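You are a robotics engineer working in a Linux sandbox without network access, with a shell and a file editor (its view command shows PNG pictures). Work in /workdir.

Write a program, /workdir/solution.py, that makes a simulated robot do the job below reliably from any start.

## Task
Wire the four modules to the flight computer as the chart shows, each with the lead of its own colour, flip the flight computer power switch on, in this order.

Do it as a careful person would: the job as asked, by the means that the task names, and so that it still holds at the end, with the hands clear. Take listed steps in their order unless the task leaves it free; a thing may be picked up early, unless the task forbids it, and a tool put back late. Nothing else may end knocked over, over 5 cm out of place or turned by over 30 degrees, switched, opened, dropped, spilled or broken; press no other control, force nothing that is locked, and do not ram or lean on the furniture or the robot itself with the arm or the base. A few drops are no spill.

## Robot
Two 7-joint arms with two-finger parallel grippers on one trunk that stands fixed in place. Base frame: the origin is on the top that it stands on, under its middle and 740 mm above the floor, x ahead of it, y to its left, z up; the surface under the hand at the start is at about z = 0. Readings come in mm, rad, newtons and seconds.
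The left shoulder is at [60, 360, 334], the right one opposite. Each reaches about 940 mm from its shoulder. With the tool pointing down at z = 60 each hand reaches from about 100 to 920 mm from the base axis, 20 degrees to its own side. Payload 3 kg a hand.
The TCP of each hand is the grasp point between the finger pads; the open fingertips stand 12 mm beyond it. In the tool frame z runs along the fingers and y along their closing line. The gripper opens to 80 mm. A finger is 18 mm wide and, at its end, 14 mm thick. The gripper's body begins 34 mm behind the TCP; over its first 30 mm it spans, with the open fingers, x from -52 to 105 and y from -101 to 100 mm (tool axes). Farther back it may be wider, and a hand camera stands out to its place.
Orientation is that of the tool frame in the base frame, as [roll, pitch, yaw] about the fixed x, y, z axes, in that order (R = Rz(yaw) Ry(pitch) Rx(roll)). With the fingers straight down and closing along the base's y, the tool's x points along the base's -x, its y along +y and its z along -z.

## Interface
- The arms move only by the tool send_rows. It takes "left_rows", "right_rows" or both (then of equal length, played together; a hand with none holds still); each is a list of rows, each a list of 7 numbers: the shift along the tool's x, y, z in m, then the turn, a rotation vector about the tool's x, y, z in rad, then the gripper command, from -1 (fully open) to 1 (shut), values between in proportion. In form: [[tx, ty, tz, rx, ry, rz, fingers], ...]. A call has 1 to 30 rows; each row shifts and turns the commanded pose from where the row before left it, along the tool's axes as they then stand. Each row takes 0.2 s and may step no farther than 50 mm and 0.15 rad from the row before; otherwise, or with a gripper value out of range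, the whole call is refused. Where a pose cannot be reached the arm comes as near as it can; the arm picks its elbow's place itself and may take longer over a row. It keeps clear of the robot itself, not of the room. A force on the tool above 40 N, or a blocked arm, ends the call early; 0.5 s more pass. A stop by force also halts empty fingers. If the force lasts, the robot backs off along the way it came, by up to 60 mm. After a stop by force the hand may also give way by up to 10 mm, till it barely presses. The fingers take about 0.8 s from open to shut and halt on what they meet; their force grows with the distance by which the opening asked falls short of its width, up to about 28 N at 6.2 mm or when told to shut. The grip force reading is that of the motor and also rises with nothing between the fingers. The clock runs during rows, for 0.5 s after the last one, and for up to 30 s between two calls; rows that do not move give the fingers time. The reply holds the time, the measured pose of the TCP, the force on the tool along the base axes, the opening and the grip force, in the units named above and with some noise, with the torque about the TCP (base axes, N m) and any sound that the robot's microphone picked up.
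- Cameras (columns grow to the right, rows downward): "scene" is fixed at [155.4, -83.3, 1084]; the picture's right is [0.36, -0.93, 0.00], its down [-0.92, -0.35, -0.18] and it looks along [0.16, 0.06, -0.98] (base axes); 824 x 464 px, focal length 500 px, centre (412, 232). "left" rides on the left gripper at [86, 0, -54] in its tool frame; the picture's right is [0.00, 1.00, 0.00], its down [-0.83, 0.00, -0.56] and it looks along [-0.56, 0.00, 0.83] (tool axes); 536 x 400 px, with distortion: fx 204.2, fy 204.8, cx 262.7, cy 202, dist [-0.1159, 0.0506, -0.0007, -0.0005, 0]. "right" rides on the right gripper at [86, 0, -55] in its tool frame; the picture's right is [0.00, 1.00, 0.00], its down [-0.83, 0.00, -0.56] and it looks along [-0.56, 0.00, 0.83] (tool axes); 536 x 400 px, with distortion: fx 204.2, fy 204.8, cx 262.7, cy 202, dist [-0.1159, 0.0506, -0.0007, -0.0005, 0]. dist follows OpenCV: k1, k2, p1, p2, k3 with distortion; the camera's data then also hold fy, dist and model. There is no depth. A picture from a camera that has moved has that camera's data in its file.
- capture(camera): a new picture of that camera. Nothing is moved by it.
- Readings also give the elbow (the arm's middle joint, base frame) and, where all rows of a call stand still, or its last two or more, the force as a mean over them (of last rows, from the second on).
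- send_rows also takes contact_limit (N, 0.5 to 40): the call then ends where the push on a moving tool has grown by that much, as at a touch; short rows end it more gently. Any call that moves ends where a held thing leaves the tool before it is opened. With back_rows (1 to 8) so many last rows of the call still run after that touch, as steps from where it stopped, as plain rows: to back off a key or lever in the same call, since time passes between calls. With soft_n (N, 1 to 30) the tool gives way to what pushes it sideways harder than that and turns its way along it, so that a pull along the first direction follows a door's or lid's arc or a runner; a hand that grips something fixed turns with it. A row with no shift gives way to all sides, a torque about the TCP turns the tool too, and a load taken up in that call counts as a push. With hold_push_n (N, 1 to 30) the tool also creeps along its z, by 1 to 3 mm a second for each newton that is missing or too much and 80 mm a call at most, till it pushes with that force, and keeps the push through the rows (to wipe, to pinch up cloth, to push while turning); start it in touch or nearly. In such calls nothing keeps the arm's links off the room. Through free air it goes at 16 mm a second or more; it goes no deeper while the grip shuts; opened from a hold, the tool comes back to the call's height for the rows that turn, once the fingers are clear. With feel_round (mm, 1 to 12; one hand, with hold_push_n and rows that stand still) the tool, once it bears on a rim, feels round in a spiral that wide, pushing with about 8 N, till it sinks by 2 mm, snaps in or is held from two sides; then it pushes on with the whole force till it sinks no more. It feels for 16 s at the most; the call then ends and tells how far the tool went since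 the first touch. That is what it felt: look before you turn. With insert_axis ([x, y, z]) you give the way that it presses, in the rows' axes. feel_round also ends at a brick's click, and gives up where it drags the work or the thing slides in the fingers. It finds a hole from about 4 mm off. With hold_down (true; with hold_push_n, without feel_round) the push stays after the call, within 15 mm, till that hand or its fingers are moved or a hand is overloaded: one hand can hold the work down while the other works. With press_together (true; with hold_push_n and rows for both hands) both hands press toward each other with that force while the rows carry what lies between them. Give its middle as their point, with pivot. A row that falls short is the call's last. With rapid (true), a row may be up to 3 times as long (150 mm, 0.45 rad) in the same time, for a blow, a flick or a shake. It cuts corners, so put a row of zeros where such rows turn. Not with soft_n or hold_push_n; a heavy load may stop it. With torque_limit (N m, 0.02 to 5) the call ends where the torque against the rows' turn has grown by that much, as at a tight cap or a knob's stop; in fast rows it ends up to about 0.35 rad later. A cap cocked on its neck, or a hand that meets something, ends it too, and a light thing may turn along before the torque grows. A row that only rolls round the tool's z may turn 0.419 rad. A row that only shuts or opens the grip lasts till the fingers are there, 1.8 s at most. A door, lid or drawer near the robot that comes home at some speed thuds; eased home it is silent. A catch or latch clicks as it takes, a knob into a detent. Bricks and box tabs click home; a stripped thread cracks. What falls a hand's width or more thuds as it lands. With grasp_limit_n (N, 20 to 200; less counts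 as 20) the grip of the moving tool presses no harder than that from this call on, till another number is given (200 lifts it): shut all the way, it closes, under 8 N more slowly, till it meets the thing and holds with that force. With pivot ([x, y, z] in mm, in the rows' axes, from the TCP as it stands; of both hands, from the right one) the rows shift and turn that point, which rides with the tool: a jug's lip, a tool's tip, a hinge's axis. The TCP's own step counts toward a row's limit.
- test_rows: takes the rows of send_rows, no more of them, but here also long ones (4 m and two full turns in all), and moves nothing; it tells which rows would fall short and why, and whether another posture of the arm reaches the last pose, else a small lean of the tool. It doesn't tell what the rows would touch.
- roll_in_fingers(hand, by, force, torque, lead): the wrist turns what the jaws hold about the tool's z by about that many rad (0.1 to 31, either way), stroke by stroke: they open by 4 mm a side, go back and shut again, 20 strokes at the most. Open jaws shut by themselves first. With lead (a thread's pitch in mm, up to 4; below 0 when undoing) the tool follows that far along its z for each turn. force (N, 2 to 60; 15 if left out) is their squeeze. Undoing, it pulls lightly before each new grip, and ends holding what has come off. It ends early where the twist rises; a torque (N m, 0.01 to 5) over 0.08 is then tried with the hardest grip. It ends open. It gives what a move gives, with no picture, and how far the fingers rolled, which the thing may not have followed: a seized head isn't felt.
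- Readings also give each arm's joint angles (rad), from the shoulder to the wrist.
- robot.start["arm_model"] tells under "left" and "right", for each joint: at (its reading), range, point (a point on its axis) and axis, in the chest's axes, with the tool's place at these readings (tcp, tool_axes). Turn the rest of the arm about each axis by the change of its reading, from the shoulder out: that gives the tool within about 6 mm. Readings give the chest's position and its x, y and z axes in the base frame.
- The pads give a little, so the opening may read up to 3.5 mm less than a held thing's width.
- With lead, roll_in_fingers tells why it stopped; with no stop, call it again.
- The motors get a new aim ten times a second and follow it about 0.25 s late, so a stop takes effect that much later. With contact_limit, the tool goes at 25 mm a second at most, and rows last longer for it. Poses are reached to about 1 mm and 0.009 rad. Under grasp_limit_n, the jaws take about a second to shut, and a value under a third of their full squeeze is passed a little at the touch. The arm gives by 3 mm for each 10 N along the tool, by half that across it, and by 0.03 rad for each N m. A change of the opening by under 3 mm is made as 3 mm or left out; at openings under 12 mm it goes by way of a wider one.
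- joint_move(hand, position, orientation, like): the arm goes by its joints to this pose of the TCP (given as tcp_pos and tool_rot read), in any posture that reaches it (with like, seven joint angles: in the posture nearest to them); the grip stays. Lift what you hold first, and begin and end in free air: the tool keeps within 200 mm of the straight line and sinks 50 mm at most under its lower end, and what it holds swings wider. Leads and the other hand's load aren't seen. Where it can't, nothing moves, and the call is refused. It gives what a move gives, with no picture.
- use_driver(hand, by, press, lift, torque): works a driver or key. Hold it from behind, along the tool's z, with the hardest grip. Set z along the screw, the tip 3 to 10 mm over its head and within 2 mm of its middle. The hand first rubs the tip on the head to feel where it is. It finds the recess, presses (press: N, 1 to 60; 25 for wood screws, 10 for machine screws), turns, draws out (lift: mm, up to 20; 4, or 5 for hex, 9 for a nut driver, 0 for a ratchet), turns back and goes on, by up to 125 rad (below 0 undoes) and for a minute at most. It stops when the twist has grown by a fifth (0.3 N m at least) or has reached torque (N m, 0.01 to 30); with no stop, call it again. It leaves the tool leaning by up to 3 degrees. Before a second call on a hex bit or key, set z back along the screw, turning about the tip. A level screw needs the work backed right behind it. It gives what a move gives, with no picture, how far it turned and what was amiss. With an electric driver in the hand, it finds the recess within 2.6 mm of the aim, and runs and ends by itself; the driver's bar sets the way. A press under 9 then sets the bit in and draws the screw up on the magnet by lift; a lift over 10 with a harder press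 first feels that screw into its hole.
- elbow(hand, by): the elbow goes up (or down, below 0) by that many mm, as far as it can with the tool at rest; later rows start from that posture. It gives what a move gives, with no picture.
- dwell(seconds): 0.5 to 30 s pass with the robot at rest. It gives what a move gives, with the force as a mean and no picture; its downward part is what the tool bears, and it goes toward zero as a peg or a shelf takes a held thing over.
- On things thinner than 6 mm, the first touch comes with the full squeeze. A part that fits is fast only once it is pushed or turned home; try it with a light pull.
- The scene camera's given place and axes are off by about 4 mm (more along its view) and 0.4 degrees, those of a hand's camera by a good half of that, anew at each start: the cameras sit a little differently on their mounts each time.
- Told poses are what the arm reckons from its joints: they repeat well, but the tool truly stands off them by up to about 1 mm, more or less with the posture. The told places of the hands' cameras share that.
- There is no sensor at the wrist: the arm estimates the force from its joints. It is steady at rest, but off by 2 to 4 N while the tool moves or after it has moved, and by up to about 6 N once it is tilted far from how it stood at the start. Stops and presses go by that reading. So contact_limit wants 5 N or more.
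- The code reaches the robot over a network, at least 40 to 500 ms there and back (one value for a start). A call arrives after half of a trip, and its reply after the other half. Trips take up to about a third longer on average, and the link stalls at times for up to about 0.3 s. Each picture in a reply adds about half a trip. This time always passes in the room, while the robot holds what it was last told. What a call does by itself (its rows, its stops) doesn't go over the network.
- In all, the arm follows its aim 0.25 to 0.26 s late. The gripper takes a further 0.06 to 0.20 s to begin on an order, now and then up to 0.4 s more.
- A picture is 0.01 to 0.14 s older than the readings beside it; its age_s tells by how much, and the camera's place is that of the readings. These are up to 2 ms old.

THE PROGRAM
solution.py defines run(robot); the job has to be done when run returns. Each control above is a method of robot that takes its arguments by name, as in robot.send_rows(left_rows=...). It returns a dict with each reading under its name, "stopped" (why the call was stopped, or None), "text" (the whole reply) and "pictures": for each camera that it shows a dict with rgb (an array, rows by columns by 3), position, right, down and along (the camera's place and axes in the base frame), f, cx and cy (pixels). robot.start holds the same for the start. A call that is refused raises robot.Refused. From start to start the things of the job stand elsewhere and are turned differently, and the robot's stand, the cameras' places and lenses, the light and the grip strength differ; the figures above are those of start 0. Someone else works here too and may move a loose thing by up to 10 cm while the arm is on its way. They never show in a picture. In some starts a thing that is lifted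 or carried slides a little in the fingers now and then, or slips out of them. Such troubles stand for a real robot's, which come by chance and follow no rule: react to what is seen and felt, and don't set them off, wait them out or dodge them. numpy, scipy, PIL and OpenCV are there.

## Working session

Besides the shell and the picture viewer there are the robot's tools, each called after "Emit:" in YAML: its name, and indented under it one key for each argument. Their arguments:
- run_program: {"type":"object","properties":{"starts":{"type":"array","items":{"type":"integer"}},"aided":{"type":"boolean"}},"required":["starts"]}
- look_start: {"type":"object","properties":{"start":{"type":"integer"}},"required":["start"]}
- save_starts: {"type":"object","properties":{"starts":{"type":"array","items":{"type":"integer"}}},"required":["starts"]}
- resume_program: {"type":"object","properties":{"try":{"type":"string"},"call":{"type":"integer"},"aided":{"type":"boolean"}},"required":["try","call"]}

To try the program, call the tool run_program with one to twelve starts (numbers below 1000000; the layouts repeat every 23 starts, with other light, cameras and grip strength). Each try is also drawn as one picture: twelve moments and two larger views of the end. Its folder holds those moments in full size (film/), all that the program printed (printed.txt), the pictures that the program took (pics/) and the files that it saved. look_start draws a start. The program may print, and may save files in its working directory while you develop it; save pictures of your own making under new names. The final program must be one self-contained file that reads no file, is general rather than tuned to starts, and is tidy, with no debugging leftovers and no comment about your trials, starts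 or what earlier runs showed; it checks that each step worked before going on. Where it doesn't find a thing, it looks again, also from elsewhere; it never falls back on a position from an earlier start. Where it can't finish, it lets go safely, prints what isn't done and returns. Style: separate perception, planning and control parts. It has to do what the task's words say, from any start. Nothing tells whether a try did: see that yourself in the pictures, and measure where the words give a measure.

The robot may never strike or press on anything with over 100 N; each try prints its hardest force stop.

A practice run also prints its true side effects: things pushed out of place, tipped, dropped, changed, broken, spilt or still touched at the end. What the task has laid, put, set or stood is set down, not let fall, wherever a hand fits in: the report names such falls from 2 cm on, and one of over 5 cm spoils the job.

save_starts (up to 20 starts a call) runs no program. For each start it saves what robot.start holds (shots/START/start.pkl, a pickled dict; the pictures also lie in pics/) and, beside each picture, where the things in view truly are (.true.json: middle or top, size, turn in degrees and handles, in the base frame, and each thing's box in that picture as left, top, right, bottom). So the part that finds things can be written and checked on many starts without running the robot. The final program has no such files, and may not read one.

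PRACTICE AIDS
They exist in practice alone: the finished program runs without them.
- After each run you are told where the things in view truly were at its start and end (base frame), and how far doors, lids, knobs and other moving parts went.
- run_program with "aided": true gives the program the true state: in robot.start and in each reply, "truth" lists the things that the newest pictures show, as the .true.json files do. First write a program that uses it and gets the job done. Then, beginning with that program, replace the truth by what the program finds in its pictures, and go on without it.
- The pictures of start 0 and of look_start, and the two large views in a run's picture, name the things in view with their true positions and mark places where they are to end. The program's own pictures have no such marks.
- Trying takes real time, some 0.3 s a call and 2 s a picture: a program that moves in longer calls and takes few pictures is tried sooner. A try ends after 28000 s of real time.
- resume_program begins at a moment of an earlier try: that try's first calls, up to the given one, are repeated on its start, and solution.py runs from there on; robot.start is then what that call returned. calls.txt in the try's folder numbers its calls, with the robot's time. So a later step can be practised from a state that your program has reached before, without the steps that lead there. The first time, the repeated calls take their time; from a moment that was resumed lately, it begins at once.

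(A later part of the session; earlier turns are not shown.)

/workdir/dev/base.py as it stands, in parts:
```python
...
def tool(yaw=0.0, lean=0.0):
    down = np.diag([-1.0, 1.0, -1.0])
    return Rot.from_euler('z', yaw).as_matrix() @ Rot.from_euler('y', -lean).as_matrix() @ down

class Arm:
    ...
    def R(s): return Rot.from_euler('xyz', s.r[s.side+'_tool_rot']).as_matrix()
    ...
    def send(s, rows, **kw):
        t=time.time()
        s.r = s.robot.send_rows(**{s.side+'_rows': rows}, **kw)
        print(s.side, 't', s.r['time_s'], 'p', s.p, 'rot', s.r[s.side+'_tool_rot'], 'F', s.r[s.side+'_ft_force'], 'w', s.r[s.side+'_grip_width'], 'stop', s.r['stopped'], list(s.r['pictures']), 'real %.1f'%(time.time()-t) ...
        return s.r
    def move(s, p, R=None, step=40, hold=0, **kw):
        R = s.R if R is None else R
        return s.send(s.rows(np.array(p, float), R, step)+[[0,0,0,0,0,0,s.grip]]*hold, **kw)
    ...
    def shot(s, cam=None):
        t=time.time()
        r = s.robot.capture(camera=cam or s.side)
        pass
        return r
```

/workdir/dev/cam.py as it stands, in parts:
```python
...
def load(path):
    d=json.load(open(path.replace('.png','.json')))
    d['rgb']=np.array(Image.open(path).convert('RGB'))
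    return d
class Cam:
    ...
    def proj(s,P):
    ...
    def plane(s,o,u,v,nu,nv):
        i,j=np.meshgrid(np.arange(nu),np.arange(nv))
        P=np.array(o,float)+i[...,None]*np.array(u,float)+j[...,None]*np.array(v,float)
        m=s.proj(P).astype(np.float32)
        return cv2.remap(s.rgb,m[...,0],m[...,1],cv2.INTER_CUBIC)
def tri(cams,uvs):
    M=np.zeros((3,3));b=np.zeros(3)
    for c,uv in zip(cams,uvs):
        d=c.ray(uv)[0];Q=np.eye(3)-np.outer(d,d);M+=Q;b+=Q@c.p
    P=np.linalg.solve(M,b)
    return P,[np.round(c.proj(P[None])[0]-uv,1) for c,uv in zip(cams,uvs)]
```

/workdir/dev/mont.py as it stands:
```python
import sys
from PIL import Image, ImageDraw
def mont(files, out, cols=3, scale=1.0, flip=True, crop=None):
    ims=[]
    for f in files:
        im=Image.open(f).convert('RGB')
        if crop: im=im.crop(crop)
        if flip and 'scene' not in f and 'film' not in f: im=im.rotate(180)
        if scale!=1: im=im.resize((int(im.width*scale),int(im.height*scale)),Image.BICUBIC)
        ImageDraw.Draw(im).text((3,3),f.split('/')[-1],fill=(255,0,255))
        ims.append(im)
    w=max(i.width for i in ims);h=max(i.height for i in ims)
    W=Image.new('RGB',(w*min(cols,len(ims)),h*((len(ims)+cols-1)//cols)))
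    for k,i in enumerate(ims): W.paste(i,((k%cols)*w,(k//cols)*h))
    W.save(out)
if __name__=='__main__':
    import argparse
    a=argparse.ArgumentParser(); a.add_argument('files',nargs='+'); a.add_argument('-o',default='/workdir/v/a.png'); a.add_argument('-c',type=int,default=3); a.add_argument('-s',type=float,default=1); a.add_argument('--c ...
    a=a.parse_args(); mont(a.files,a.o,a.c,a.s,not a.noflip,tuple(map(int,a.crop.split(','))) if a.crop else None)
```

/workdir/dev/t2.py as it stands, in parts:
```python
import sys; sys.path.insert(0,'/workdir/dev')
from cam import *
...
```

Emit:
run_program:
  starts: [5]

```text
start 5: the program ran to its end; ended at 60 s after 36 calls; force stops 0; side effects: none; picture: runs/005_start5/film.png
truly, at the start (base frame, mm): data lead middle [207.0, 36.0, 4.0]; plug middle [343.0, 58.0, 7.0], turned -107.0 degrees; plug middle [306.0, -60.0, 7.0], turned -108.0 degrees; data lead middle [361.0, -348.0, 3.0]; plug middle [466.0, -258.0, 7.0], turned -76.0 degrees; plug middle [496.0, -379.0, 7.0], turned -76.0 degrees; data lead middle [267.0, 206.0, 3.0]; plug middle [376.0, 291.0, 7.0], turned -79.0 degrees; plug middle [400.0, 169.0, 7.0], turned -79.0 degrees; data lead middle [206.0, -71.0, 3.0]; plug middle [329.0, -10.0, 7.0], turned -90.0 degrees; plug middle [328.0, -134.0, 7.0], turned -90.0 degrees; flight computer power switch middle [497.0, -70.0, 72.0], turned to -0.0 degrees (shut 0.0, open 50.0); brushless motor middle [764.0, 262.0, 178.0], turned 70.0 degrees; brushless motor middle [756.0, 182.0, 178.0], turned 110.0 degrees; black servo horn middle [890.0, 262.0, 202.0], turned to 25.0 degrees (shut -60.0, open 60.0)
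truly, at the end (base frame, mm): data lead middle [207.0, 36.0, 4.0]; plug middle [343.0, 58.0, 7.0], turned -107.0 degrees; plug middle [306.0, -60.0, 7.0], turned -108.0 degrees; data lead middle [361.0, -348.0, 3.0]; plug middle [466.0, -258.0, 7.0], turned -76.0 degrees; plug middle [496.0, -379.0, 7.0], turned -76.0 degrees; data lead middle [267.0, 206.0, 3.0]; plug middle [376.0, 291.0, 7.0], turned -79.0 degrees; plug middle [400.0, 169.0, 7.0], turned -79.0 degrees; data lead middle [206.0, -71.0, 3.0]; plug middle [329.0, -10.0, 7.0], turned -90.0 degrees; plug middle [328.0, -134.0, 7.0], turned -90.0 degrees; flight computer power switch middle [497.0, -70.0, 72.0], turned to -0.0 degrees (shut 0.0, open 50.0); brushless motor middle [764.0, 262.0, 178.0], turned 70.0 degrees; brushless motor middle [756.0, 182.0, 178.0], turned 110.0 degrees; servo middle [880.0, 260.0, 179.0], turned 10.0 degrees
truly, parts that move: flight computer power switch turns from 0 (shut) to 50 (open) degrees: -0 at the start, -0 to -0 on the way, -0 at the end; black servo horn turns from -60 (shut) to 60 (open) degrees: 25 at the start, 25 to 25 on the way, 25 at the end
{'position': array([  68.1, -912.5,  347.1]), 'right': array([ 0.8999, -0.436 ,  0.    ]), 'down': array([-0.0874, -0.1803, -0.9797]), 'along': array([ 0.4272,  0.8817, -0.2004]), 'f': 608.6, 'cx': 412.0, 'cy': 232.0, 'age_s': 0.027}
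right t 1.7 p [ 449.5 -399.8  369.7] rot [-3.141, 0.003, -3.14] F [-1.2, 2.9, 0.2] w 80.1 stop None [] real 2.3
right t 3.9 p [ 329.2 -579.6  200.9] rot [-3.141, -0.007, 2.539] F [0.6, 1.6, -0.6] w 80.1 stop None [] real 3.6
right t 8.0 p [ 330.6 -580.3  199.7] rot [-3.138, -0.002, -2.17] F [-0.6, 0.6, 0.3] w 80.1 stop None [] real 5.6
right t 10.6 p [ 330.5 -580.4  199.6] rot [-3.138, -0.002, -2.17] F [-0.9, 0.4, 0.2] w 19.8 stop None [] real 2.5
right t 13.8 p [ 350.4 -480.4   99.8] rot [3.142, -0.005, 3.138] F [-0.5, 0.9, 0.0] w 19.8 stop None [] real 3.6
right t 16.4 p [ 350.3 -480.6  100. ] rot [-3.142, -0.005, 3.141] F [-0.6, 1.0, 0.0] w 79.5 stop None [] real 2.0
right t 19.2 p [ 350.3 -480.6   99.9] rot [-3.142, -0.004, 3.141] F [0.3, 1.1, -0.1] w 0.0 stop None [] real 2.8
right t 21.5 p [ 349.2 -400.   199.9] rot [-3.141, 0.004, 3.14] F [1.0, 0.3, -0.6] w 0.0 stop None [] real 2.3
right t 24.2 p [349.1 -48.8 199.9] rot [-3.138, 0.002, -3.138] F [0.4, 1.5, -0.1] w 0.0 stop None [] real 4.3
right t 26.4 p [348.6 -49.1 200.2] rot [3.14, 0.002, -3.138] F [0.2, 1.1, -0.4] w 80.1 stop None [] real 2.6
right t 28.2 p [400.3 -40.5 110.3] rot [3.14, 0.196, 3.14] F [-0.3, 0.9, 0.3] w 80.1 stop None [] real 3.5
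right t 30.9 p [400.2  60.6 108.8] rot [-3.138, 0.204, 2.539] F [-1.5, 1.3, -0.1] w 80.1 stop None [] real 3.8
right t 34.8 p [ 400.6 -121.3  109.6] rot [-3.14, 0.201, -2.539] F [-0.3, 1.1, -0.3] w 80.1 stop None [] real 6.2
right t 39.1 p [399.3 -39.1 130.9] rot [3.14, 0.6, 3.14] F [0.6, 1.8, -0.7] w 80.1 stop None [] real 5.4
right t 41.9 p [379.4 -40.   60. ] rot [3.14, -0.002, -3.14] F [-0.6, 1.2, -0.6] w 80.1 stop None [] real 3.8
right t 44.3 p [440.6 -40.4 199.9] rot [3.14, 0.0, -3.14] F [-1.0, 0.0, -1.7] w 80.1 stop None [] real 2.5
right t 47.8 p [439.4 -39.9 160.2] rot [3.142, -0.003, -2.142] F [0.5, 0.4, 0.8] w 80.1 stop None [] real 3.4
right t 52.9 p [439.6 -39.9 159.9] rot [3.139, 0.0, 2.14] F [0.6, 0.9, -0.6] w 80.1 stop None [] real 4.2
right t 56.8 p [400.4  -0.5 250.3] rot [3.14, 0.895, -3.14] F [2.3, 1.8, 0.1] w 80.1 stop None [] real 4.5
right t 59.0 p [379.4   0.5 329.8] rot [-3.131, 1.204, -3.131] F [2.4, 3.2, -0.1] w 80.1 stop None [] real 2.2
```

```bash
cd /workdir; ls runs/005_start5/pics/*.png | xargs -n1 basename | tr '\n' ' '; cat > dev/t3.py <<'EOF'
import sys,glob; sys.path.insert(0,'/workdir/dev')
from cam import *
from base import tool
d='runs/005_start5/pics/'
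sc=sorted(glob.glob(d+'*scene.png'))[1:]
k=3
def view(f,p,R,ax):
    c=Cam(f); u=R[:,ax]*(1 if (R[:,ax]@c.A[0])>0 else -1); s=(1 if (R[:,ax]@c.A[0])>0 else -1)
    im=c.plane(np.array(p)-u*130-R[:,2]*150,u/k,R[:,2]/k,260*k,180*k)
    for t in range(-120,130,20):
        cv2.line(im,((t+130)*k,im.shape[0]-8),((t+130)*k,im.shape[0]),(255,0,255)); cv2.putText(im,str(t*s),((t+130)*k-8,im.shape[0]-10),0,0.35,(255,0,255))
    for t in range(-140,30,20):
        cv2.line(im,(0,(t+150)*k),(8,(t+150)*k),(255,0,255)); cv2.putText(im,str(t),(10,(t+150)*k+3),0,0.35,(255,0,255))
    cv2.drawMarker(im,(130*k,150*k),(255,0,255),0,10)
    return im
a=view(sc[0],[329.2,-579.6,200.9],tool(-0.6),0)
b=view(sc[2],[330.5,-580.4,199.6],tool(0.97),1)
rr=sorted(glob.glob(d+'*right.png'))[1:]
cr=[cv2.resize(cv2.rotate(Cam(f).rgb[235:335,168:358],cv2.ROTATE_180),None,fx=4.1,fy=4.1,interpolation=cv2.INTER_CUBIC) for f in rr[:3]]
c2=cv2.resize(cv2.rotate(Cam(rr[1]).rgb[235:335,300:490],cv2.ROTATE_180),None,fx=4.1,fy=4.1,interpolation=cv2.INTER_CUBIC)
Image.fromarray(np.vstack([np.hstack([a,b])[:,:1558],np.hstack([cr[0],c2])])).save('v/a.png')
EOF
python3 dev/t3.py
```

```text
000_left.png 000_right.png 000_scene.png 003_scene.png 005_scene.png 007_scene.png 009_right.png 012_right.png 014_right.png 021_right.png 023_right.png 026_right.png 028_right.png 031_right.png 033_right.png 036_right.png 039_right.png 041_right.png 044_right.png 
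```

View /workdir/v/a.png

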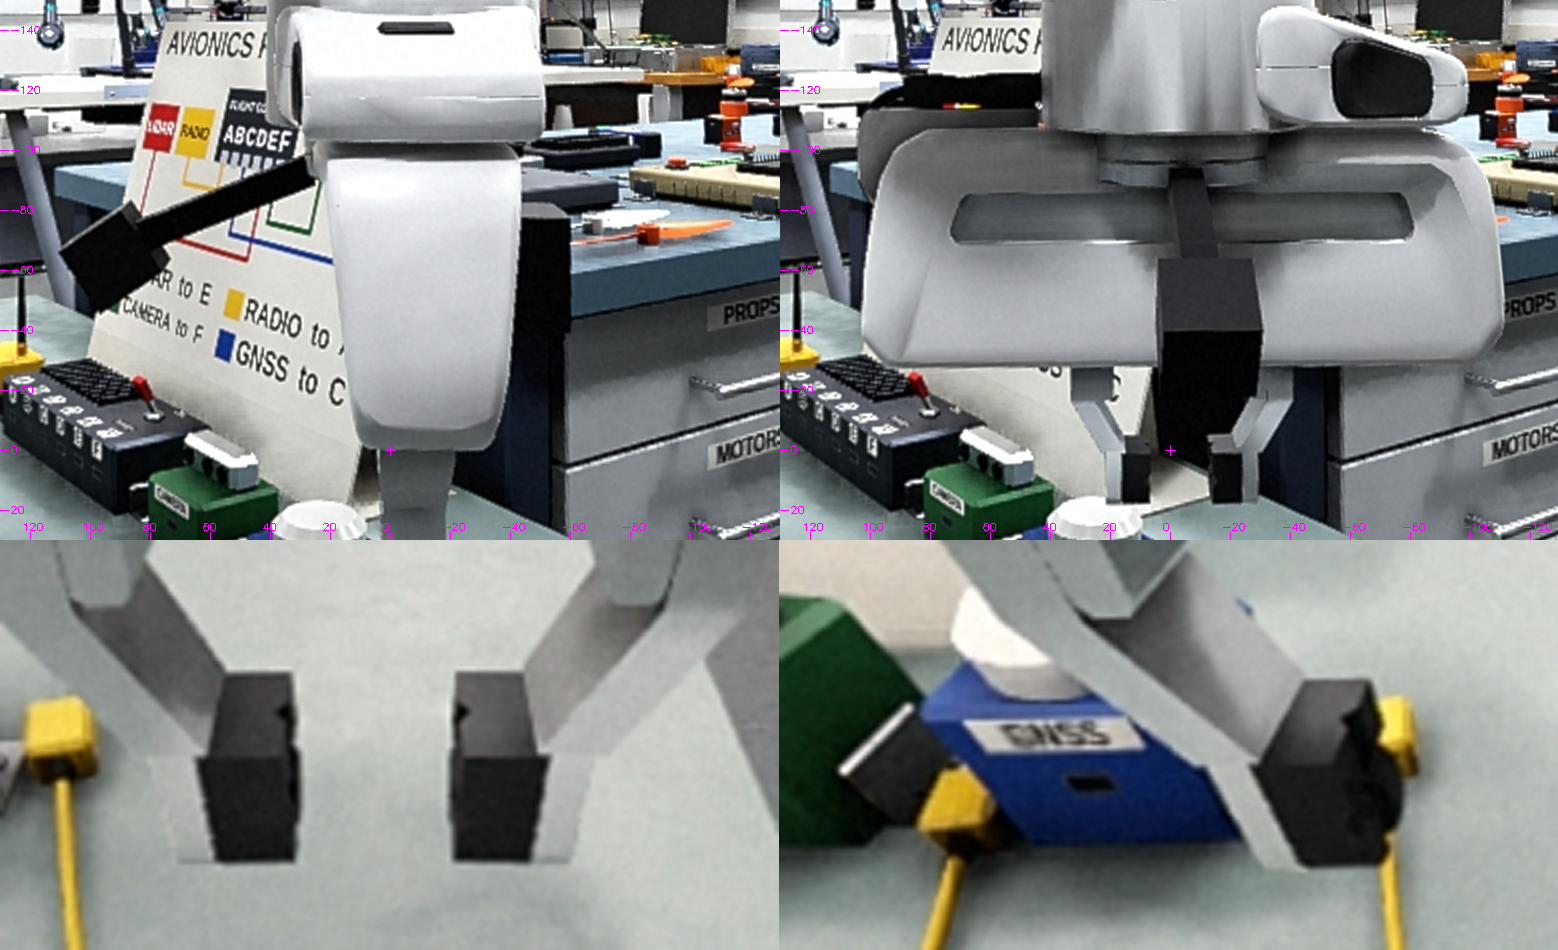

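```bash
cd /workdir; python3 dev/mont.py runs/005_start5/pics/0{21,23,28,31,33,36,39,41,44}_right.png
```

```text
(no output)
```

View /workdir/v/a.png

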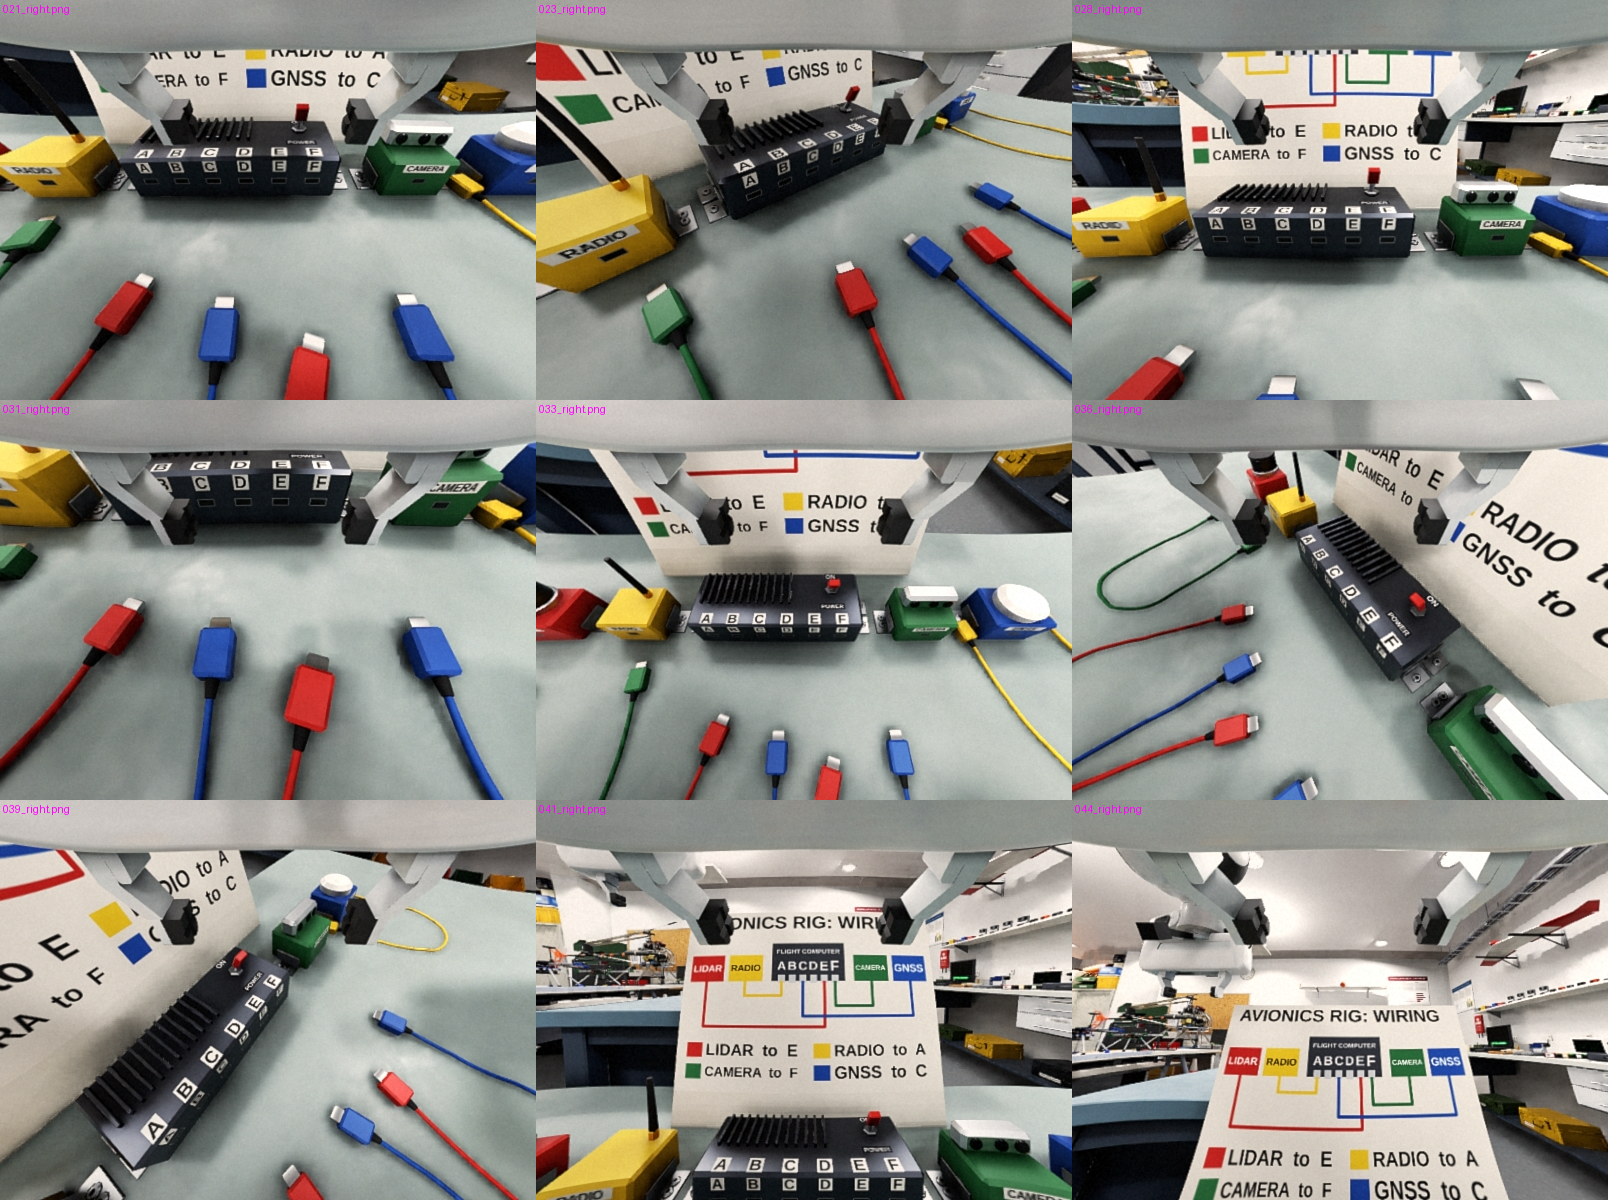

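```bash
cd /workdir; cat > dev/ba.py <<'EOF'
import sys,glob; sys.path.insert(0,'/workdir/dev')
from cam import *
from scipy.optimize import least_squares
from scipy.spatial.transform import Rotation as Rot
from scipy.ndimage import map_coordinates
import copy
def adj(c,q):
    c=copy.copy(c); c.p=c.p+q[:3]@c.A; c.A=Rot.from_rotvec(q[3:]).as_matrix()@c.A; return c
def fitlabel(c,P,u,v,w,h):
    k=4;m=5
    u=np.array(u,float);v=np.array(v,float)
    nu=int((w+2*m)*k)+1; nv=int((h+2*m)*k)+1
    uv=c.proj(np.array([P+a*u*w/2+b*v*h/2 for a in(-1,1) for b in (-1,1)]))
    if uv.min()<5 or uv[:,0].max()>530 or uv[:,1].max()>335: return None
    if (uv[:,1]>245).any() and ((np.abs(uv[:,0]-263)>62).any()): return None
    im=c.plane(P-u*(w/2+m)-v*(h/2+m),u/k,v/k,nu,nv).min(2).astype(np.float32)
    T=np.zeros((int(h*k)+2*2*k+1,int(w*k)+2*2*k+1),np.float32); T[2*k:-2*k,2*k:-2*k]=1
    T[int(3.5*k):-int(3.5*k),int(3.5*k):-int(3.5*k)]=0.35
    T=cv2.GaussianBlur(T,(0,0),1.5); T-=T.mean()
    r=cv2.matchTemplate(im,T,cv2.TM_CCOEFF_NORMED)
    j,i=np.unravel_index(r.argmax(),r.shape)
    if r.max()<0.6 or min(i,j)==0 or i==r.shape[1]-1 or j==r.shape[0]-1: return None
    di=0.5*(r[j,i-1]-r[j,i+1])/(r[j,i-1]-2*r[j,i]+r[j,i+1]); dj=0.5*(r[j-1,i]-r[j+1,i])/(r[j-1,i]-2*r[j,i]+r[j+1,i])
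    Q=P+u*((i+di)/k-(m-2))+v*((j+dj)/k-(m-2))
    n=np.cross(u,v); d=Q-c.p; 
    if abs(n@d)/np.linalg.norm(d)<0.4: return None
    return c.proj(Q[None])[0]
if __name__=='__main__':
    d='runs/005_start5/pics/'
    C=[Cam(d+'%03d_right.png'%i) for i in (21,23,26,28,31,33,36,39,41)]
    def f(u,v,c,r): return (535-(u-536*c),399-(v-400*r))
    print(tri([C[0],C[5],C[6]],[f(208,153,0,0),f(760,619,1,1),f(1349,589,2,1)]))
    pts=[np.array([452,y,39.]) for y in np.linspace(78.75,-78.75,6)]+[np.array([463,y,48.]) for y in np.linspace(78.75,-78.75,6)]
    ax=[((0,-1,0),(0,0,-1))]*6+[((0,-1,0),(-1,0,0))]*6
    q=np.zeros(6)
    for it in range(4):
        obs=[]
        for ci,c in enumerate(C):
            for pi,P in enumerate(pts):
                o=fitlabel(adj(c,q),P,*ax[pi],13 if pi<6 else 14,13 if pi<6 else 14)
                if o is not None: obs.append((ci,pi,o))
        def res(x):
            cs=[adj(c,x[:6]) for c in C];P=x[6:].reshape(-1,3)
            return np.r_[np.concatenate([cs[ci].proj(P[pi][None])[0]-o for ci,pi,o in obs]),0.001*(P-np.array(pts)).ravel()]
        s=least_squares(res,np.r_[q,np.ravel(pts)],loss='soft_l1',f_scale=0.3)
        q=s.x[:6];pts=list(s.x[6:].reshape(-1,3))
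        print(len(obs),np.round(q[:3],2),np.round(np.degrees(q[3:]),2),np.median(np.abs(s.fun[:2*len(obs)])))
    print(np.round(pts,2))
    for ci in range(len(C)):
        e=np.array([s.fun[2*k:2*k+2] for k,o in enumerate(obs) if o[0]==ci]); print(ci,len(e),e.mean(0).round(2) if len(e) else '')
    np.save('dev/q5r.npy',q)
EOF
python3 dev/ba.py
```

```text
(array([471.91437949,  14.50627448,  33.48881917]), [array([-8.8, -6.8]), array([-4. ,  0.6]), array([ 5.6, 11.4])])
33 [-2.7   1.23 -5.02] [-0.17 -0.29  0.01] 0.05185875251049765
60 [-1.85  1.06 -4.88] [-0.15 -0.05 -0.08] 0.0639328082221482
68 [-1.76  1.03 -4.88] [-0.14 -0.02 -0.09] 0.06497634896038562
69 [-1.78  1.04 -4.86] [-0.14 -0.03 -0.08] 0.0681253833896136
[[453.77  80.18  40.54]
 [453.76  48.22  40.6 ]
 [453.8   16.21  40.59]
 [453.82 -15.83  40.53]
 [453.84 -47.84  40.51]
 [453.82 -79.83  40.63]
 [463.44  80.2   49.81]
 [463.35  48.2   49.84]
 [463.37  16.2   49.78]
 [463.31 -15.82  49.85]
 [463.28 -47.82  49.91]
 [463.37 -79.83  49.97]]
0 9 [-0.09 -0.02]
1 10 [0.04 0.12]
2 5 [ 0.03 -0.16]
3 9 [ 0.05 -0.03]
4 2 [-0.03  0.02]
5 10 [ 0.12 -0.08]
6 6 [-0.16  0.04]
7 6 [-0.1   0.03]
8 12 [0.03 0.01]
```

```bash
cd /workdir; cat > dev/t4.py <<'EOF'
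import sys,glob; sys.path.insert(0,'/workdir/dev')
from ba import *
q=np.load('dev/q5r.npy')
d='runs/005_start5/pics/'
C={i:adj(Cam(d+'%03d_right.png'%i),q) for i in (9,12,14,21,23,26,28,31,33,36,39,41)}
def view(c,o,u,v,w,h,k,g=0.6,step=5):
    o=np.array(o,float);u=np.array(u,float);v=np.array(v,float)
    im=c.plane(o,u/k,v/k,int(w*k),int(h*k)); im=np.clip(255*(im/255.)**g,0,255).astype(np.uint8)
    iu=np.abs(u).argmax(); iv=np.abs(v).argmax()
    for t in range(-600,700,step):
        a=(t-o[iu])/u[iu]*k
        if 0<=a<im.shape[1]:
            cv2.line(im,(int(a),0),(int(a),6),(255,0,255)); cv2.putText(im,str(t),(int(a)-8,16),0,0.3,(255,0,255))
            for t2 in range(-600,700,step):
                b=(t2-o[iv])/v[iv]*k
                if 0<=b<im.shape[0]: cv2.circle(im,(int(a),int(b)),1,(0,255,255),-1)
        b=(t-o[iv])/v[iv]*k
        if 0<=b<im.shape[0]: cv2.line(im,(0,int(b)),(6,int(b)),(255,0,255)); cv2.putText(im,str(t),(8,int(b)+3),0,0.3,(255,0,255))
    return im
if __name__=='__main__':
    a=view(C[31],[454,0,55],[0,-1,0],[0,0,-1],50,60,10)
    b=view(C[21],[360,15,14],[0,-1,0],[-1,0,0],50,60,10)
    c=view(C[21],[360,15,9.25],[0,-1,0],[-1,0,0],50,60,10)
    e=view(C[31],[316,15,30],[0,-1,0],[0,0,-1],50,40,10)
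    p=np.array([350.4,-480.4,99.8])
    f=view(C[9],[341.4,-450.4,119.8],[0,-1,0],[0,0,-1],60,40,10,1)
    g=view(C[12],[341.3,-420.6,120],[0,-1,0],[0,0,-1],40,40,10,1)
    Image.fromarray(np.vstack([np.hstack([a,b,c]),np.hstack([e,f,g])])).save('v/a.png')
EOF
python3 dev/t4.py
```

```text
(no output)
```

View /workdir/v/a.png

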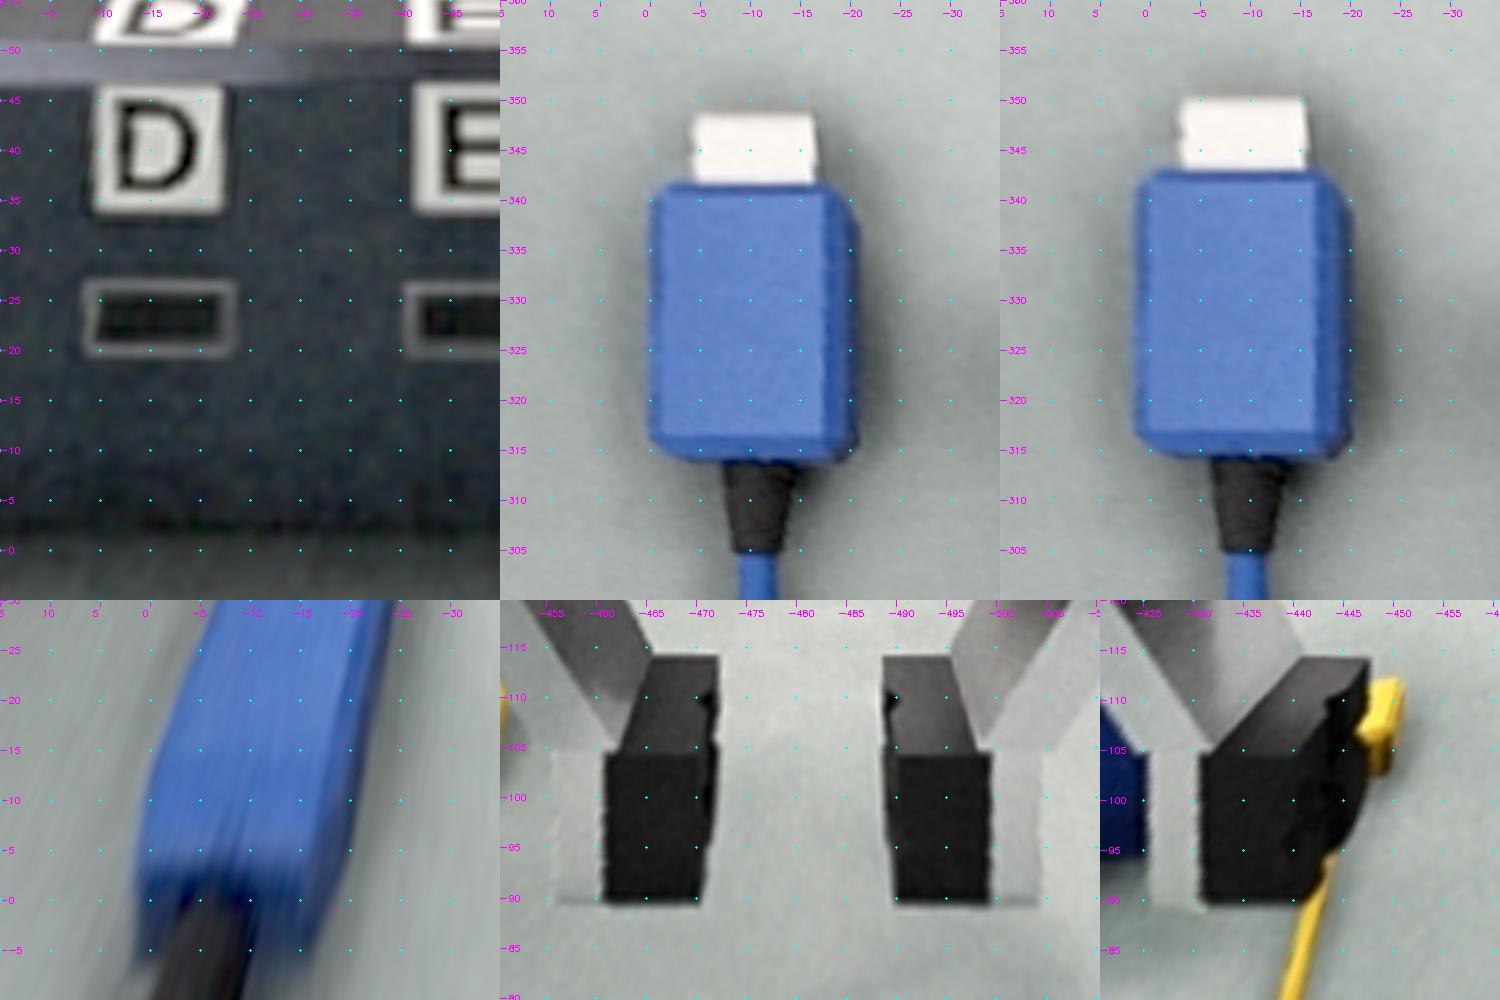

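```bash
cd /workdir; cat >> dev/base.py <<'EOF'

def plugs(r):
    t=r['truth']; t=t['things'] if isinstance(t,dict) else t
    return [x for x in t if x['name']=='plug']
def near(r,xy):
    return min(plugs(r),key=lambda x:np.hypot(x['centre'][0]-xy[0],x['centre'][1]-xy[1]))
def line(A,d,n=1,hold=0,**kw):
    v=A.R.T@np.array(d,float)/1000/n
    return A.send([[*map(float,v),0,0,0,A.grip]]*n+[[0,0,0,0,0,0,A.grip]]*hold,**kw)
def settle(A,p,R,tol=0.25):
    for i in range(3):
        if np.linalg.norm(A.p-p)<tol: break
        A.move(p,R,hold=1)
def pick(A,pl,lean,back=0,z=14.5):
    c=np.array(pl['centre'],float); h=np.radians(pl['yaw']+90); d=np.array([np.cos(h),np.sin(h),0])
    R=tool(h,lean); p=c-back*d; p[2]=z
    A.grip=1-2*36/80
    A.move(p+[0,0,50],R); A.shot()
    A.move(p,R,step=15,hold=1); settle(A,p,R); A.shot()
    A.grip=1.0; A.send([[0,0,0,0,0,0,1.0]]*2); A.shot()
    off=A.R.T@(c-A.p)
    A.move(p+[0,0,20],R,step=10); A.shot()
    return off
EOF
cat dev/base.py - > solution.py <<'EOF'

def run(robot):
    L, R = Arm(robot,'left'), Arm(robot,'right')
    print(type(robot.start['truth']))
    lean=np.radians(20)
    R.move([400,-250,357],tool())
    R.move([380,-160,120],tool(0,lean))
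    off=pick(R,near(robot.start,(382,-161)),lean)
    print('off',off)
    T=tool(0,lean)
    S=np.array([454,-80,23.])
    p=S-[14+9+6,0,0]-T@off
    R.move(p+[-10,0,5],T,step=20); R.shot()
    R.move(p,T,hold=1); settle(R,p,T); r=R.shot(); print(near(r,(430,-80)))
    for i in range(18):
        r=line(R,[1,0,0],1,2)
        if abs(r['right_ft_force'][0])>18: break
    print(r['text'])
    r=R.shot(); print(near(r,(430,-80)))
    R.shot('scene')
EOF
```

```text
(no output)
```

Emit:
run_program:
  starts: [0]
  aided: true

```text
start 0: the program ran to its end; ended at 46 s after 40 calls; force stops 0; side effects: rig blue plug c is still touched; picture: runs/006_start0/film.png
truly, at the start (base frame, mm): data lead middle [273.0, 69.0, 4.0]; plug middle [398.0, 128.0, 7.0], turned -92.0 degrees; plug middle [393.0, 2.0, 7.0], turned -90.0 degrees; data lead middle [262.0, -246.0, 3.0]; plug middle [399.0, -238.0, 7.0], turned -114.0 degrees; plug middle [349.0, -352.0, 7.0], turned -114.0 degrees; data lead middle [271.0, 235.0, 3.0]; plug middle [375.0, 325.0, 7.0], turned -76.0 degrees; plug middle [405.0, 205.0, 7.0], turned -76.0 degrees; data lead middle [290.0, -62.0, 3.0]; plug middle [427.0, -52.0, 7.0], turned -105.0 degrees; plug middle [382.0, -161.0, 7.0], turned -114.0 degrees; flight computer power switch middle [497.0, -70.0, 72.0], turned to -0.0 degrees (shut 0.0, open 50.0); wiring chart middle [624.0, 0.0, 171.0], turned -90.0 degrees; brushless motor middle [764.0, 262.0, 178.0], turned 70.0 degrees; propeller middle [880.0, -210.0, 168.0], turned -2.0 degrees
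truly, at the end (base frame, mm): data lead middle [273.0, 69.0, 4.0]; plug middle [398.0, 128.0, 7.0], turned -92.0 degrees; plug middle [393.0, 2.0, 7.0], turned -90.0 degrees; data lead middle [262.0, -246.0, 3.0]; plug middle [399.0, -238.0, 7.0], turned -114.0 degrees; data lead middle [271.0, 235.0, 3.0]; plug middle [375.0, 325.0, 7.0], turned -76.0 degrees; plug middle [405.0, 205.0, 7.0], turned -76.0 degrees; data lead middle [312.0, -51.0, 6.0]; plug middle [427.0, -51.0, 7.0], turned -108.0 degrees; plug middle [436.0, -80.0, 24.0], turned -90.0 degrees; flight computer power switch middle [497.0, -70.0, 72.0], turned to -0.0 degrees (shut 0.0, open 50.0); wiring chart middle [624.0, 0.0, 171.0], turned -90.0 degrees; brushless motor middle [764.0, 262.0, 178.0], turned 70.0 degrees; servo middle [880.0, 260.0, 179.0], turned 10.0 degrees
truly, parts that move: flight computer power switch turns from 0 (shut) to 50 (open) degrees: -0 at the start, -0 to -0 on the way, -0 at the end
9.9  30.9] rot [3.141, 0.351, 3.136] F [1.8, -1.5, 0.2] w 19.3 stop None [] real 4.4
right t 29.8 p [428.9 -79.5  30.4] rot [3.141, 0.351, 3.136] F [2.3, -1.4, 0.5] w 19.3 stop None [] real 4.3
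right t 31.0 p [428.9 -79.5  30.4] rot [3.141, 0.351, 3.136] F [2.1, -1.5, 0.5] w 19.3 stop None [] real 2.1
right t 32.3 p [430.2 -79.4  31.3] rot [3.14, 0.351, 3.136] F [0.8, -1.6, 1.0] w 19.3 stop None [] real 3.5
right t 33.6 p [431.3 -79.9  31.3] rot [3.141, 0.351, 3.136] F [-0.6, -1.2, -0.2] w 19.3 stop None [] real 3.1
right t 34.9 p [431.6 -79.9  31.3] rot [3.141, 0.351, 3.136] F [-1.8, -2.1, -0.4] w 19.3 stop None [] real 3.2
right t 36.2 p [432.5 -80.2  31.4] rot [3.141, 0.349, 3.137] F [-2.8, -2.6, 0.2] w 19.3 stop None [] real 2.4
right t 37.5 p [432.5 -80.2  31.4] rot [-3.14, 0.349, 3.137] F [-5.2, -3.3, 0.5] w 19.3 stop None [] real 2.1
right t 38.8 p [433.  -80.4  31.4] rot [-3.14, 0.349, 3.137] F [-5.3, -3.5, 0.1] w 19.3 stop None [] real 2.4
right t 40.0 p [433.  -80.3  31.4] rot [-3.14, 0.347, 3.136] F [-8.3, -4.8, 1.3] w 19.3 stop None [] real 3.3
right t 41.4 p [434.3 -80.5  31.4] rot [-3.14, 0.347, 3.138] F [-9.0, -4.0, 0.7] w 19.3 stop None [] real 3.3
right t 42.7 p [434.7 -80.5  31.4] rot [-3.138, 0.347, 3.138] F [-10.8, -4.1, 1.1] w 19.3 stop None [] real 2.5
right t 44.0 p [434.8 -80.5  31.4] rot [-3.138, 0.347, 3.138] F [-11.7, -4.2, 1.3] w 19.3 stop None [] real 2.1
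right t 45.3 p [435.2 -80.6  31.5] rot [-3.138, 0.346, 3.138] F [-13.4, -5.1, 1.9] w 19.3 stop None [] real 3.4
time_s: 45.3
left_tcp_pos: [471.5, 213.2, 339.8]
left_tool_rot: [-3.141, 0.0, -3.141]
left_ft_force: [0.5, 0.0, -0.9]
left_mean force: [0.46, 0.0, -0.9]
left_wrist_torque: [0.2, 0.17, 0.02]
left_grip_width: 80.0
left_gripper_force: 0.1
left_joint angles: [0.164, -0.344, 0.168, 2.412, 0.065, 1.07, 0.291]
left_elbow: [28.0, 351.1, 659.0]
right_tcp_pos: [435.2, -80.6, 31.5]
right_tool_rot: [-3.138, 0.346, 3.138]
right_ft_force: [-13.4, -5.1, 1.9]
right_mean force: [-13.46, -5.1, 1.78]
right_wrist_torque: [-0.03, -0.04, -0.09]
right_grip_width: 19.3
right_gripper_force: 28.7
right_joint angles: [-1.852, -0.541, 2.506, 2.573, -0.476, -0.152, 1.25]
right_elbow: [167.9, -162.9, 570.9]
right joints allow a turn about the tool's z of: [2.443, -5.76]
chest position: [-0.0, 0.2, 334.0]
chest axes: [[1.0, 0.0, 0.0], [0.0, 1.0, 0.0], [0.0, 0.0, 1.0]]
{'name': 'plug', 'centre': [436.0, -80.0, 24.0], 'size': [20.0, 14.0, 47.0], 'yaw': -90.0, 'tilt': 91, 'foot_top_z': [16.0, 31.0]}
```

```bash
cd /workdir; head -28 runs/006_start0/printed.txt | cut -c1-170; python3 dev/mont.py $(ls runs/006_start0/pics/*right.png | tail -n +2) runs/006_start0/pics/$(ls runs/006_start0/pics/ | grep scene.png | tail -1) -c 3 --crop 0,0,536,400
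```

```text
<class 'list'>
right t 2.0 p [ 399.6 -249.7  357.5] rot [3.14, 0.001, 3.138] F [0.4, -0.7, 0.2] w 80.0 stop None [] real 2.6
right t 4.6 p [ 379.3 -160.7  119.7] rot [-3.138, 0.346, -3.14] F [3.5, -2.3, 0.0] w 80.0 stop None [] real 4.1
right t 6.1 p [ 381.9 -161.1   64.1] rot [-3.138, 0.349, 2.72] F [-0.6, -0.1, 0.7] w 36.1 stop None [] real 2.1
right t 8.3 p [ 382.5 -160.8   15.2] rot [3.135, 0.351, 2.726] F [1.1, -1.5, -0.9] w 36.1 stop None [] real 2.3
right t 9.4 p [ 382.5 -160.9   15. ] rot [-3.138, 0.349, 2.721] F [0.4, -2.6, 2.6] w 35.9 stop None [] real 1.9
right t 10.5 p [ 382.3 -161.2   15. ] rot [-3.142, 0.351, 2.726] F [2.7, -1.3, 2.9] w 36.3 stop None [] real 1.3
right t 11.6 p [ 381.7 -160.9   14.8] rot [3.14, 0.352, 2.722] F [4.3, -3.5, 6.6] w 36.1 stop None [] real 1.2
right t 13.5 p [ 380.9 -160.    14.8] rot [3.14, 0.344, 2.723] F [0.5, -0.6, 6.4] w 19.3 stop None [] real 2.8
right t 14.9 p [ 381.8 -161.6   33. ] rot [-3.138, 0.349, 2.725] F [0.9, -1.0, -1.4] w 19.3 stop None [] real 3.7
off [ 1.30178475 -0.47899183  7.81830693]
right t 16.9 p [414.3 -78.7  35.9] rot [3.138, 0.351, 3.137] F [-0.4, -3.1, -0.7] w 19.3 stop None [] real 6.2
right t 18.3 p [423.2 -80.6  30.5] rot [-3.142, 0.351, -3.138] F [-0.3, -2.2, -0.9] w 19.3 stop None [] real 3.5
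right t 19.4 p [423.9 -79.2  31.4] rot [-3.142, 0.351, -3.138] F [-0.6, -2.8, -1.2] w 19.3 stop None [] real 2.4
right t 20.6 p [424.  -79.3  30.5] rot [-3.14, 0.342, 3.137] F [0.0, -2.5, -1.2] w 19.3 stop None [] real 3.3
right t 21.7 p [422.7 -79.7  31.1] rot [3.14, 0.351, 3.136] F [1.0, -1.9, -0.2] w 19.3 stop None [] real 2.7
{'name': 'plug', 'centre': [424.0, -79.0, 23.0], 'size': [20.0, 14.0, 47.0], 'yaw': -90.0, 'tilt': 91, 'foot_top_z': [16.0, 31.0]}
right t 23.2 p [423.5 -79.2  30.8] rot [3.141, 0.351, 3.136] F [0.8, -2.4, -1.1] w 19.3 stop None [] real 3.0
right t 24.6 p [424.6 -79.9  30.7] rot [3.141, 0.351, 3.136] F [0.7, -2.0, -0.7] w 19.3 stop None [] real 4.6
right t 25.8 p [425.6 -79.6  30.6] rot [3.141, 0.351, 3.136] F [0.8, -2.2, -0.4] w 19.3 stop None [] real 2.6
right t 27.1 p [426.7 -79.3  30.7] rot [3.141, 0.351, 3.136] F [1.2, -2.2, -0.4] w 19.3 stop None [] real 4.1
right t 28.4 p [427.9 -79.9  30.9] rot [3.141, 0.351, 3.136] F [1.8, -1.5, 0.2] w 19.3 stop None [] real 4.4
right t 29.8 p [428.9 -79.5  30.4] rot [3.141, 0.351, 3.136] F [2.3, -1.4, 0.5] w 19.3 stop None [] real 4.3
right t 31.0 p [428.9 -79.5  30.4] rot [3.141, 0.351, 3.136] F [2.1, -1.5, 0.5] w 19.3 stop None [] real 2.1
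right t 32.3 p [430.2 -79.4  31.3] rot [3.14, 0.351, 3.136] F [0.8, -1.6, 1.0] w 19.3 stop None [] real 3.5
right t 33.6 p [431.3 -79.9  31.3] rot [3.141, 0.351, 3.136] F [-0.6, -1.2, -0.2] w 19.3 stop None [] real 3.1
right t 34.9 p [431.6 -79.9  31.3] rot [3.141, 0.351, 3.136] F [-1.8, -2.1, -0.4] w 19.3 stop None [] real 3.2
right t 36.2 p [432.5 -80.2  31.4] rot [3.141, 0.349, 3.137] F [-2.8, -2.6, 0.2] w 19.3 stop None [] real 2.4
```

View /workdir/v/a.png

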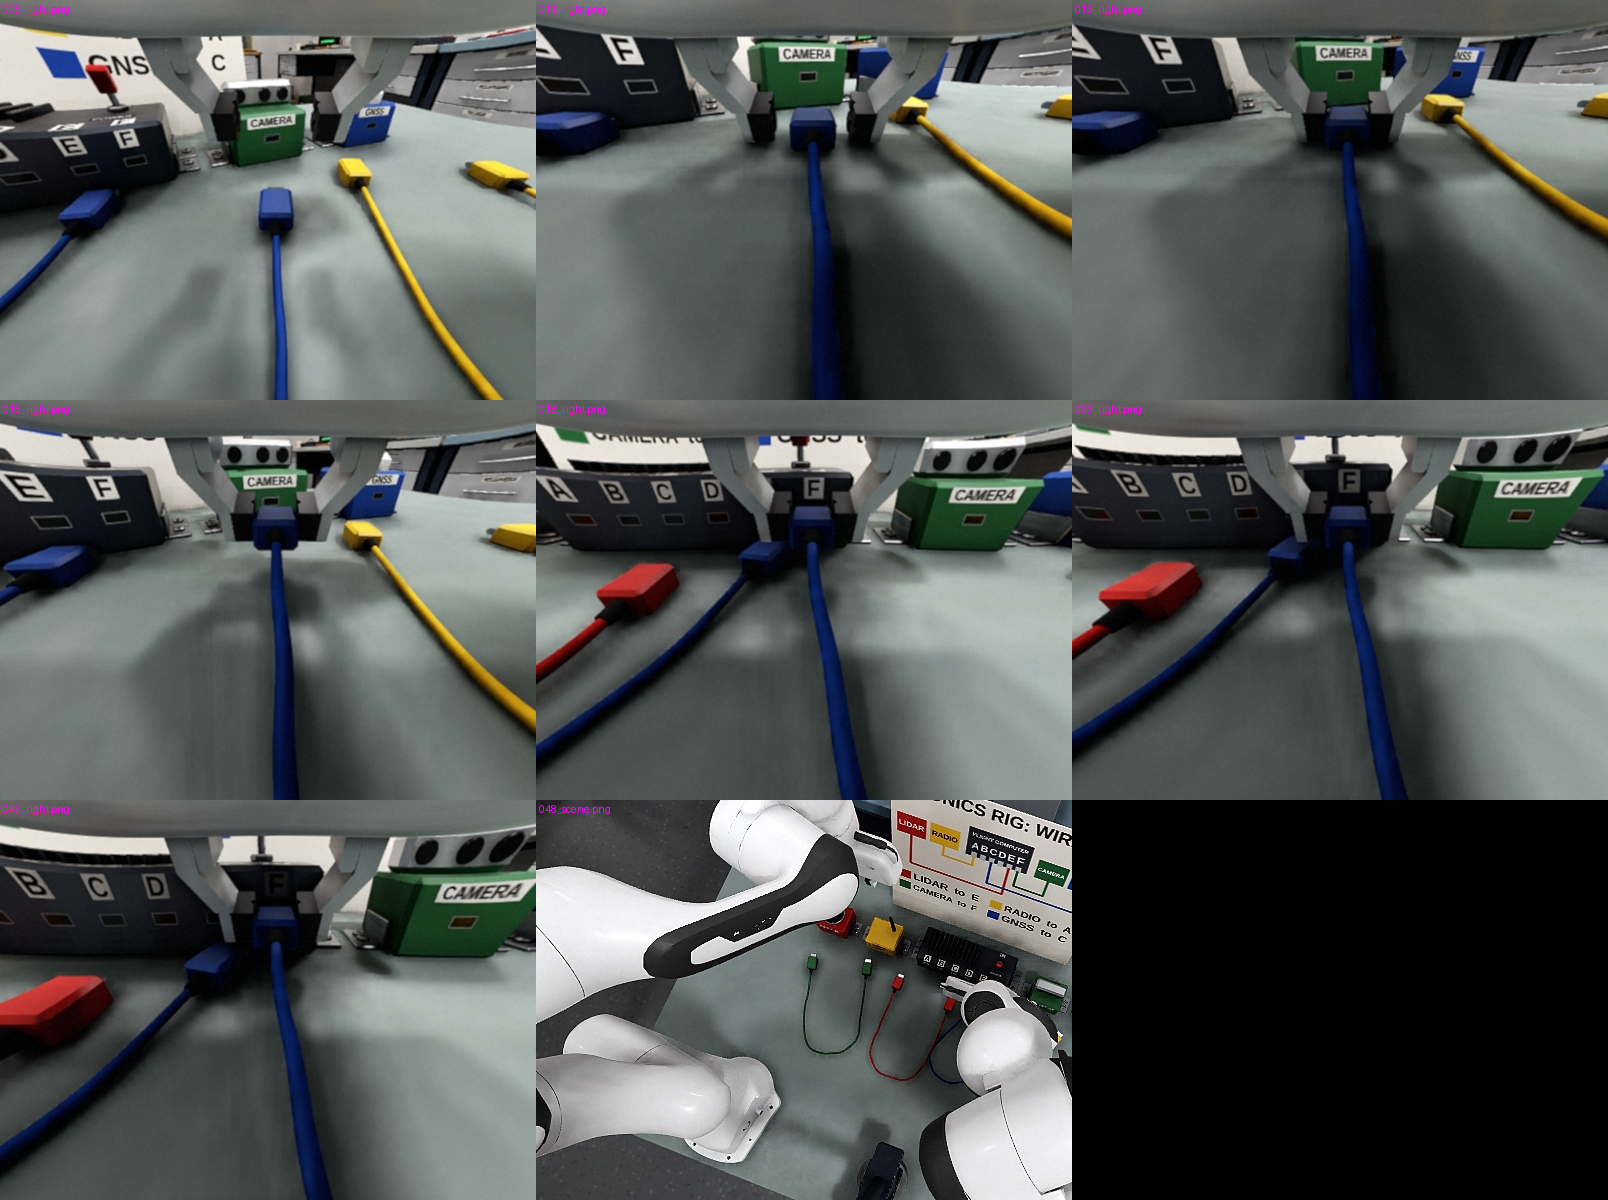

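```bash
cd /workdir; cat dev/base.py - > solution.py <<'EOF'

def run(robot):
    R = Arm(robot,'right'); R.grip=1.0
    def extra(r):
        print('   >>',[l for l in r['text'].split('\n') if not l.startswith(('left','right_','chest','time_s','right j'))])
    for i in range(12):
        r=line(R,[1.5,0,0],1,2); extra(r)
        if abs(r['right_ft_force'][0])>28: break
    r=R.shot(); print(near(r,(430,-80)))
    for i in range(14):
        r=line(R,[-2,0,0],1,2); extra(r)
    r=R.shot(); print(near(r,(430,-80)))
EOF
```

```text
(no output)
```

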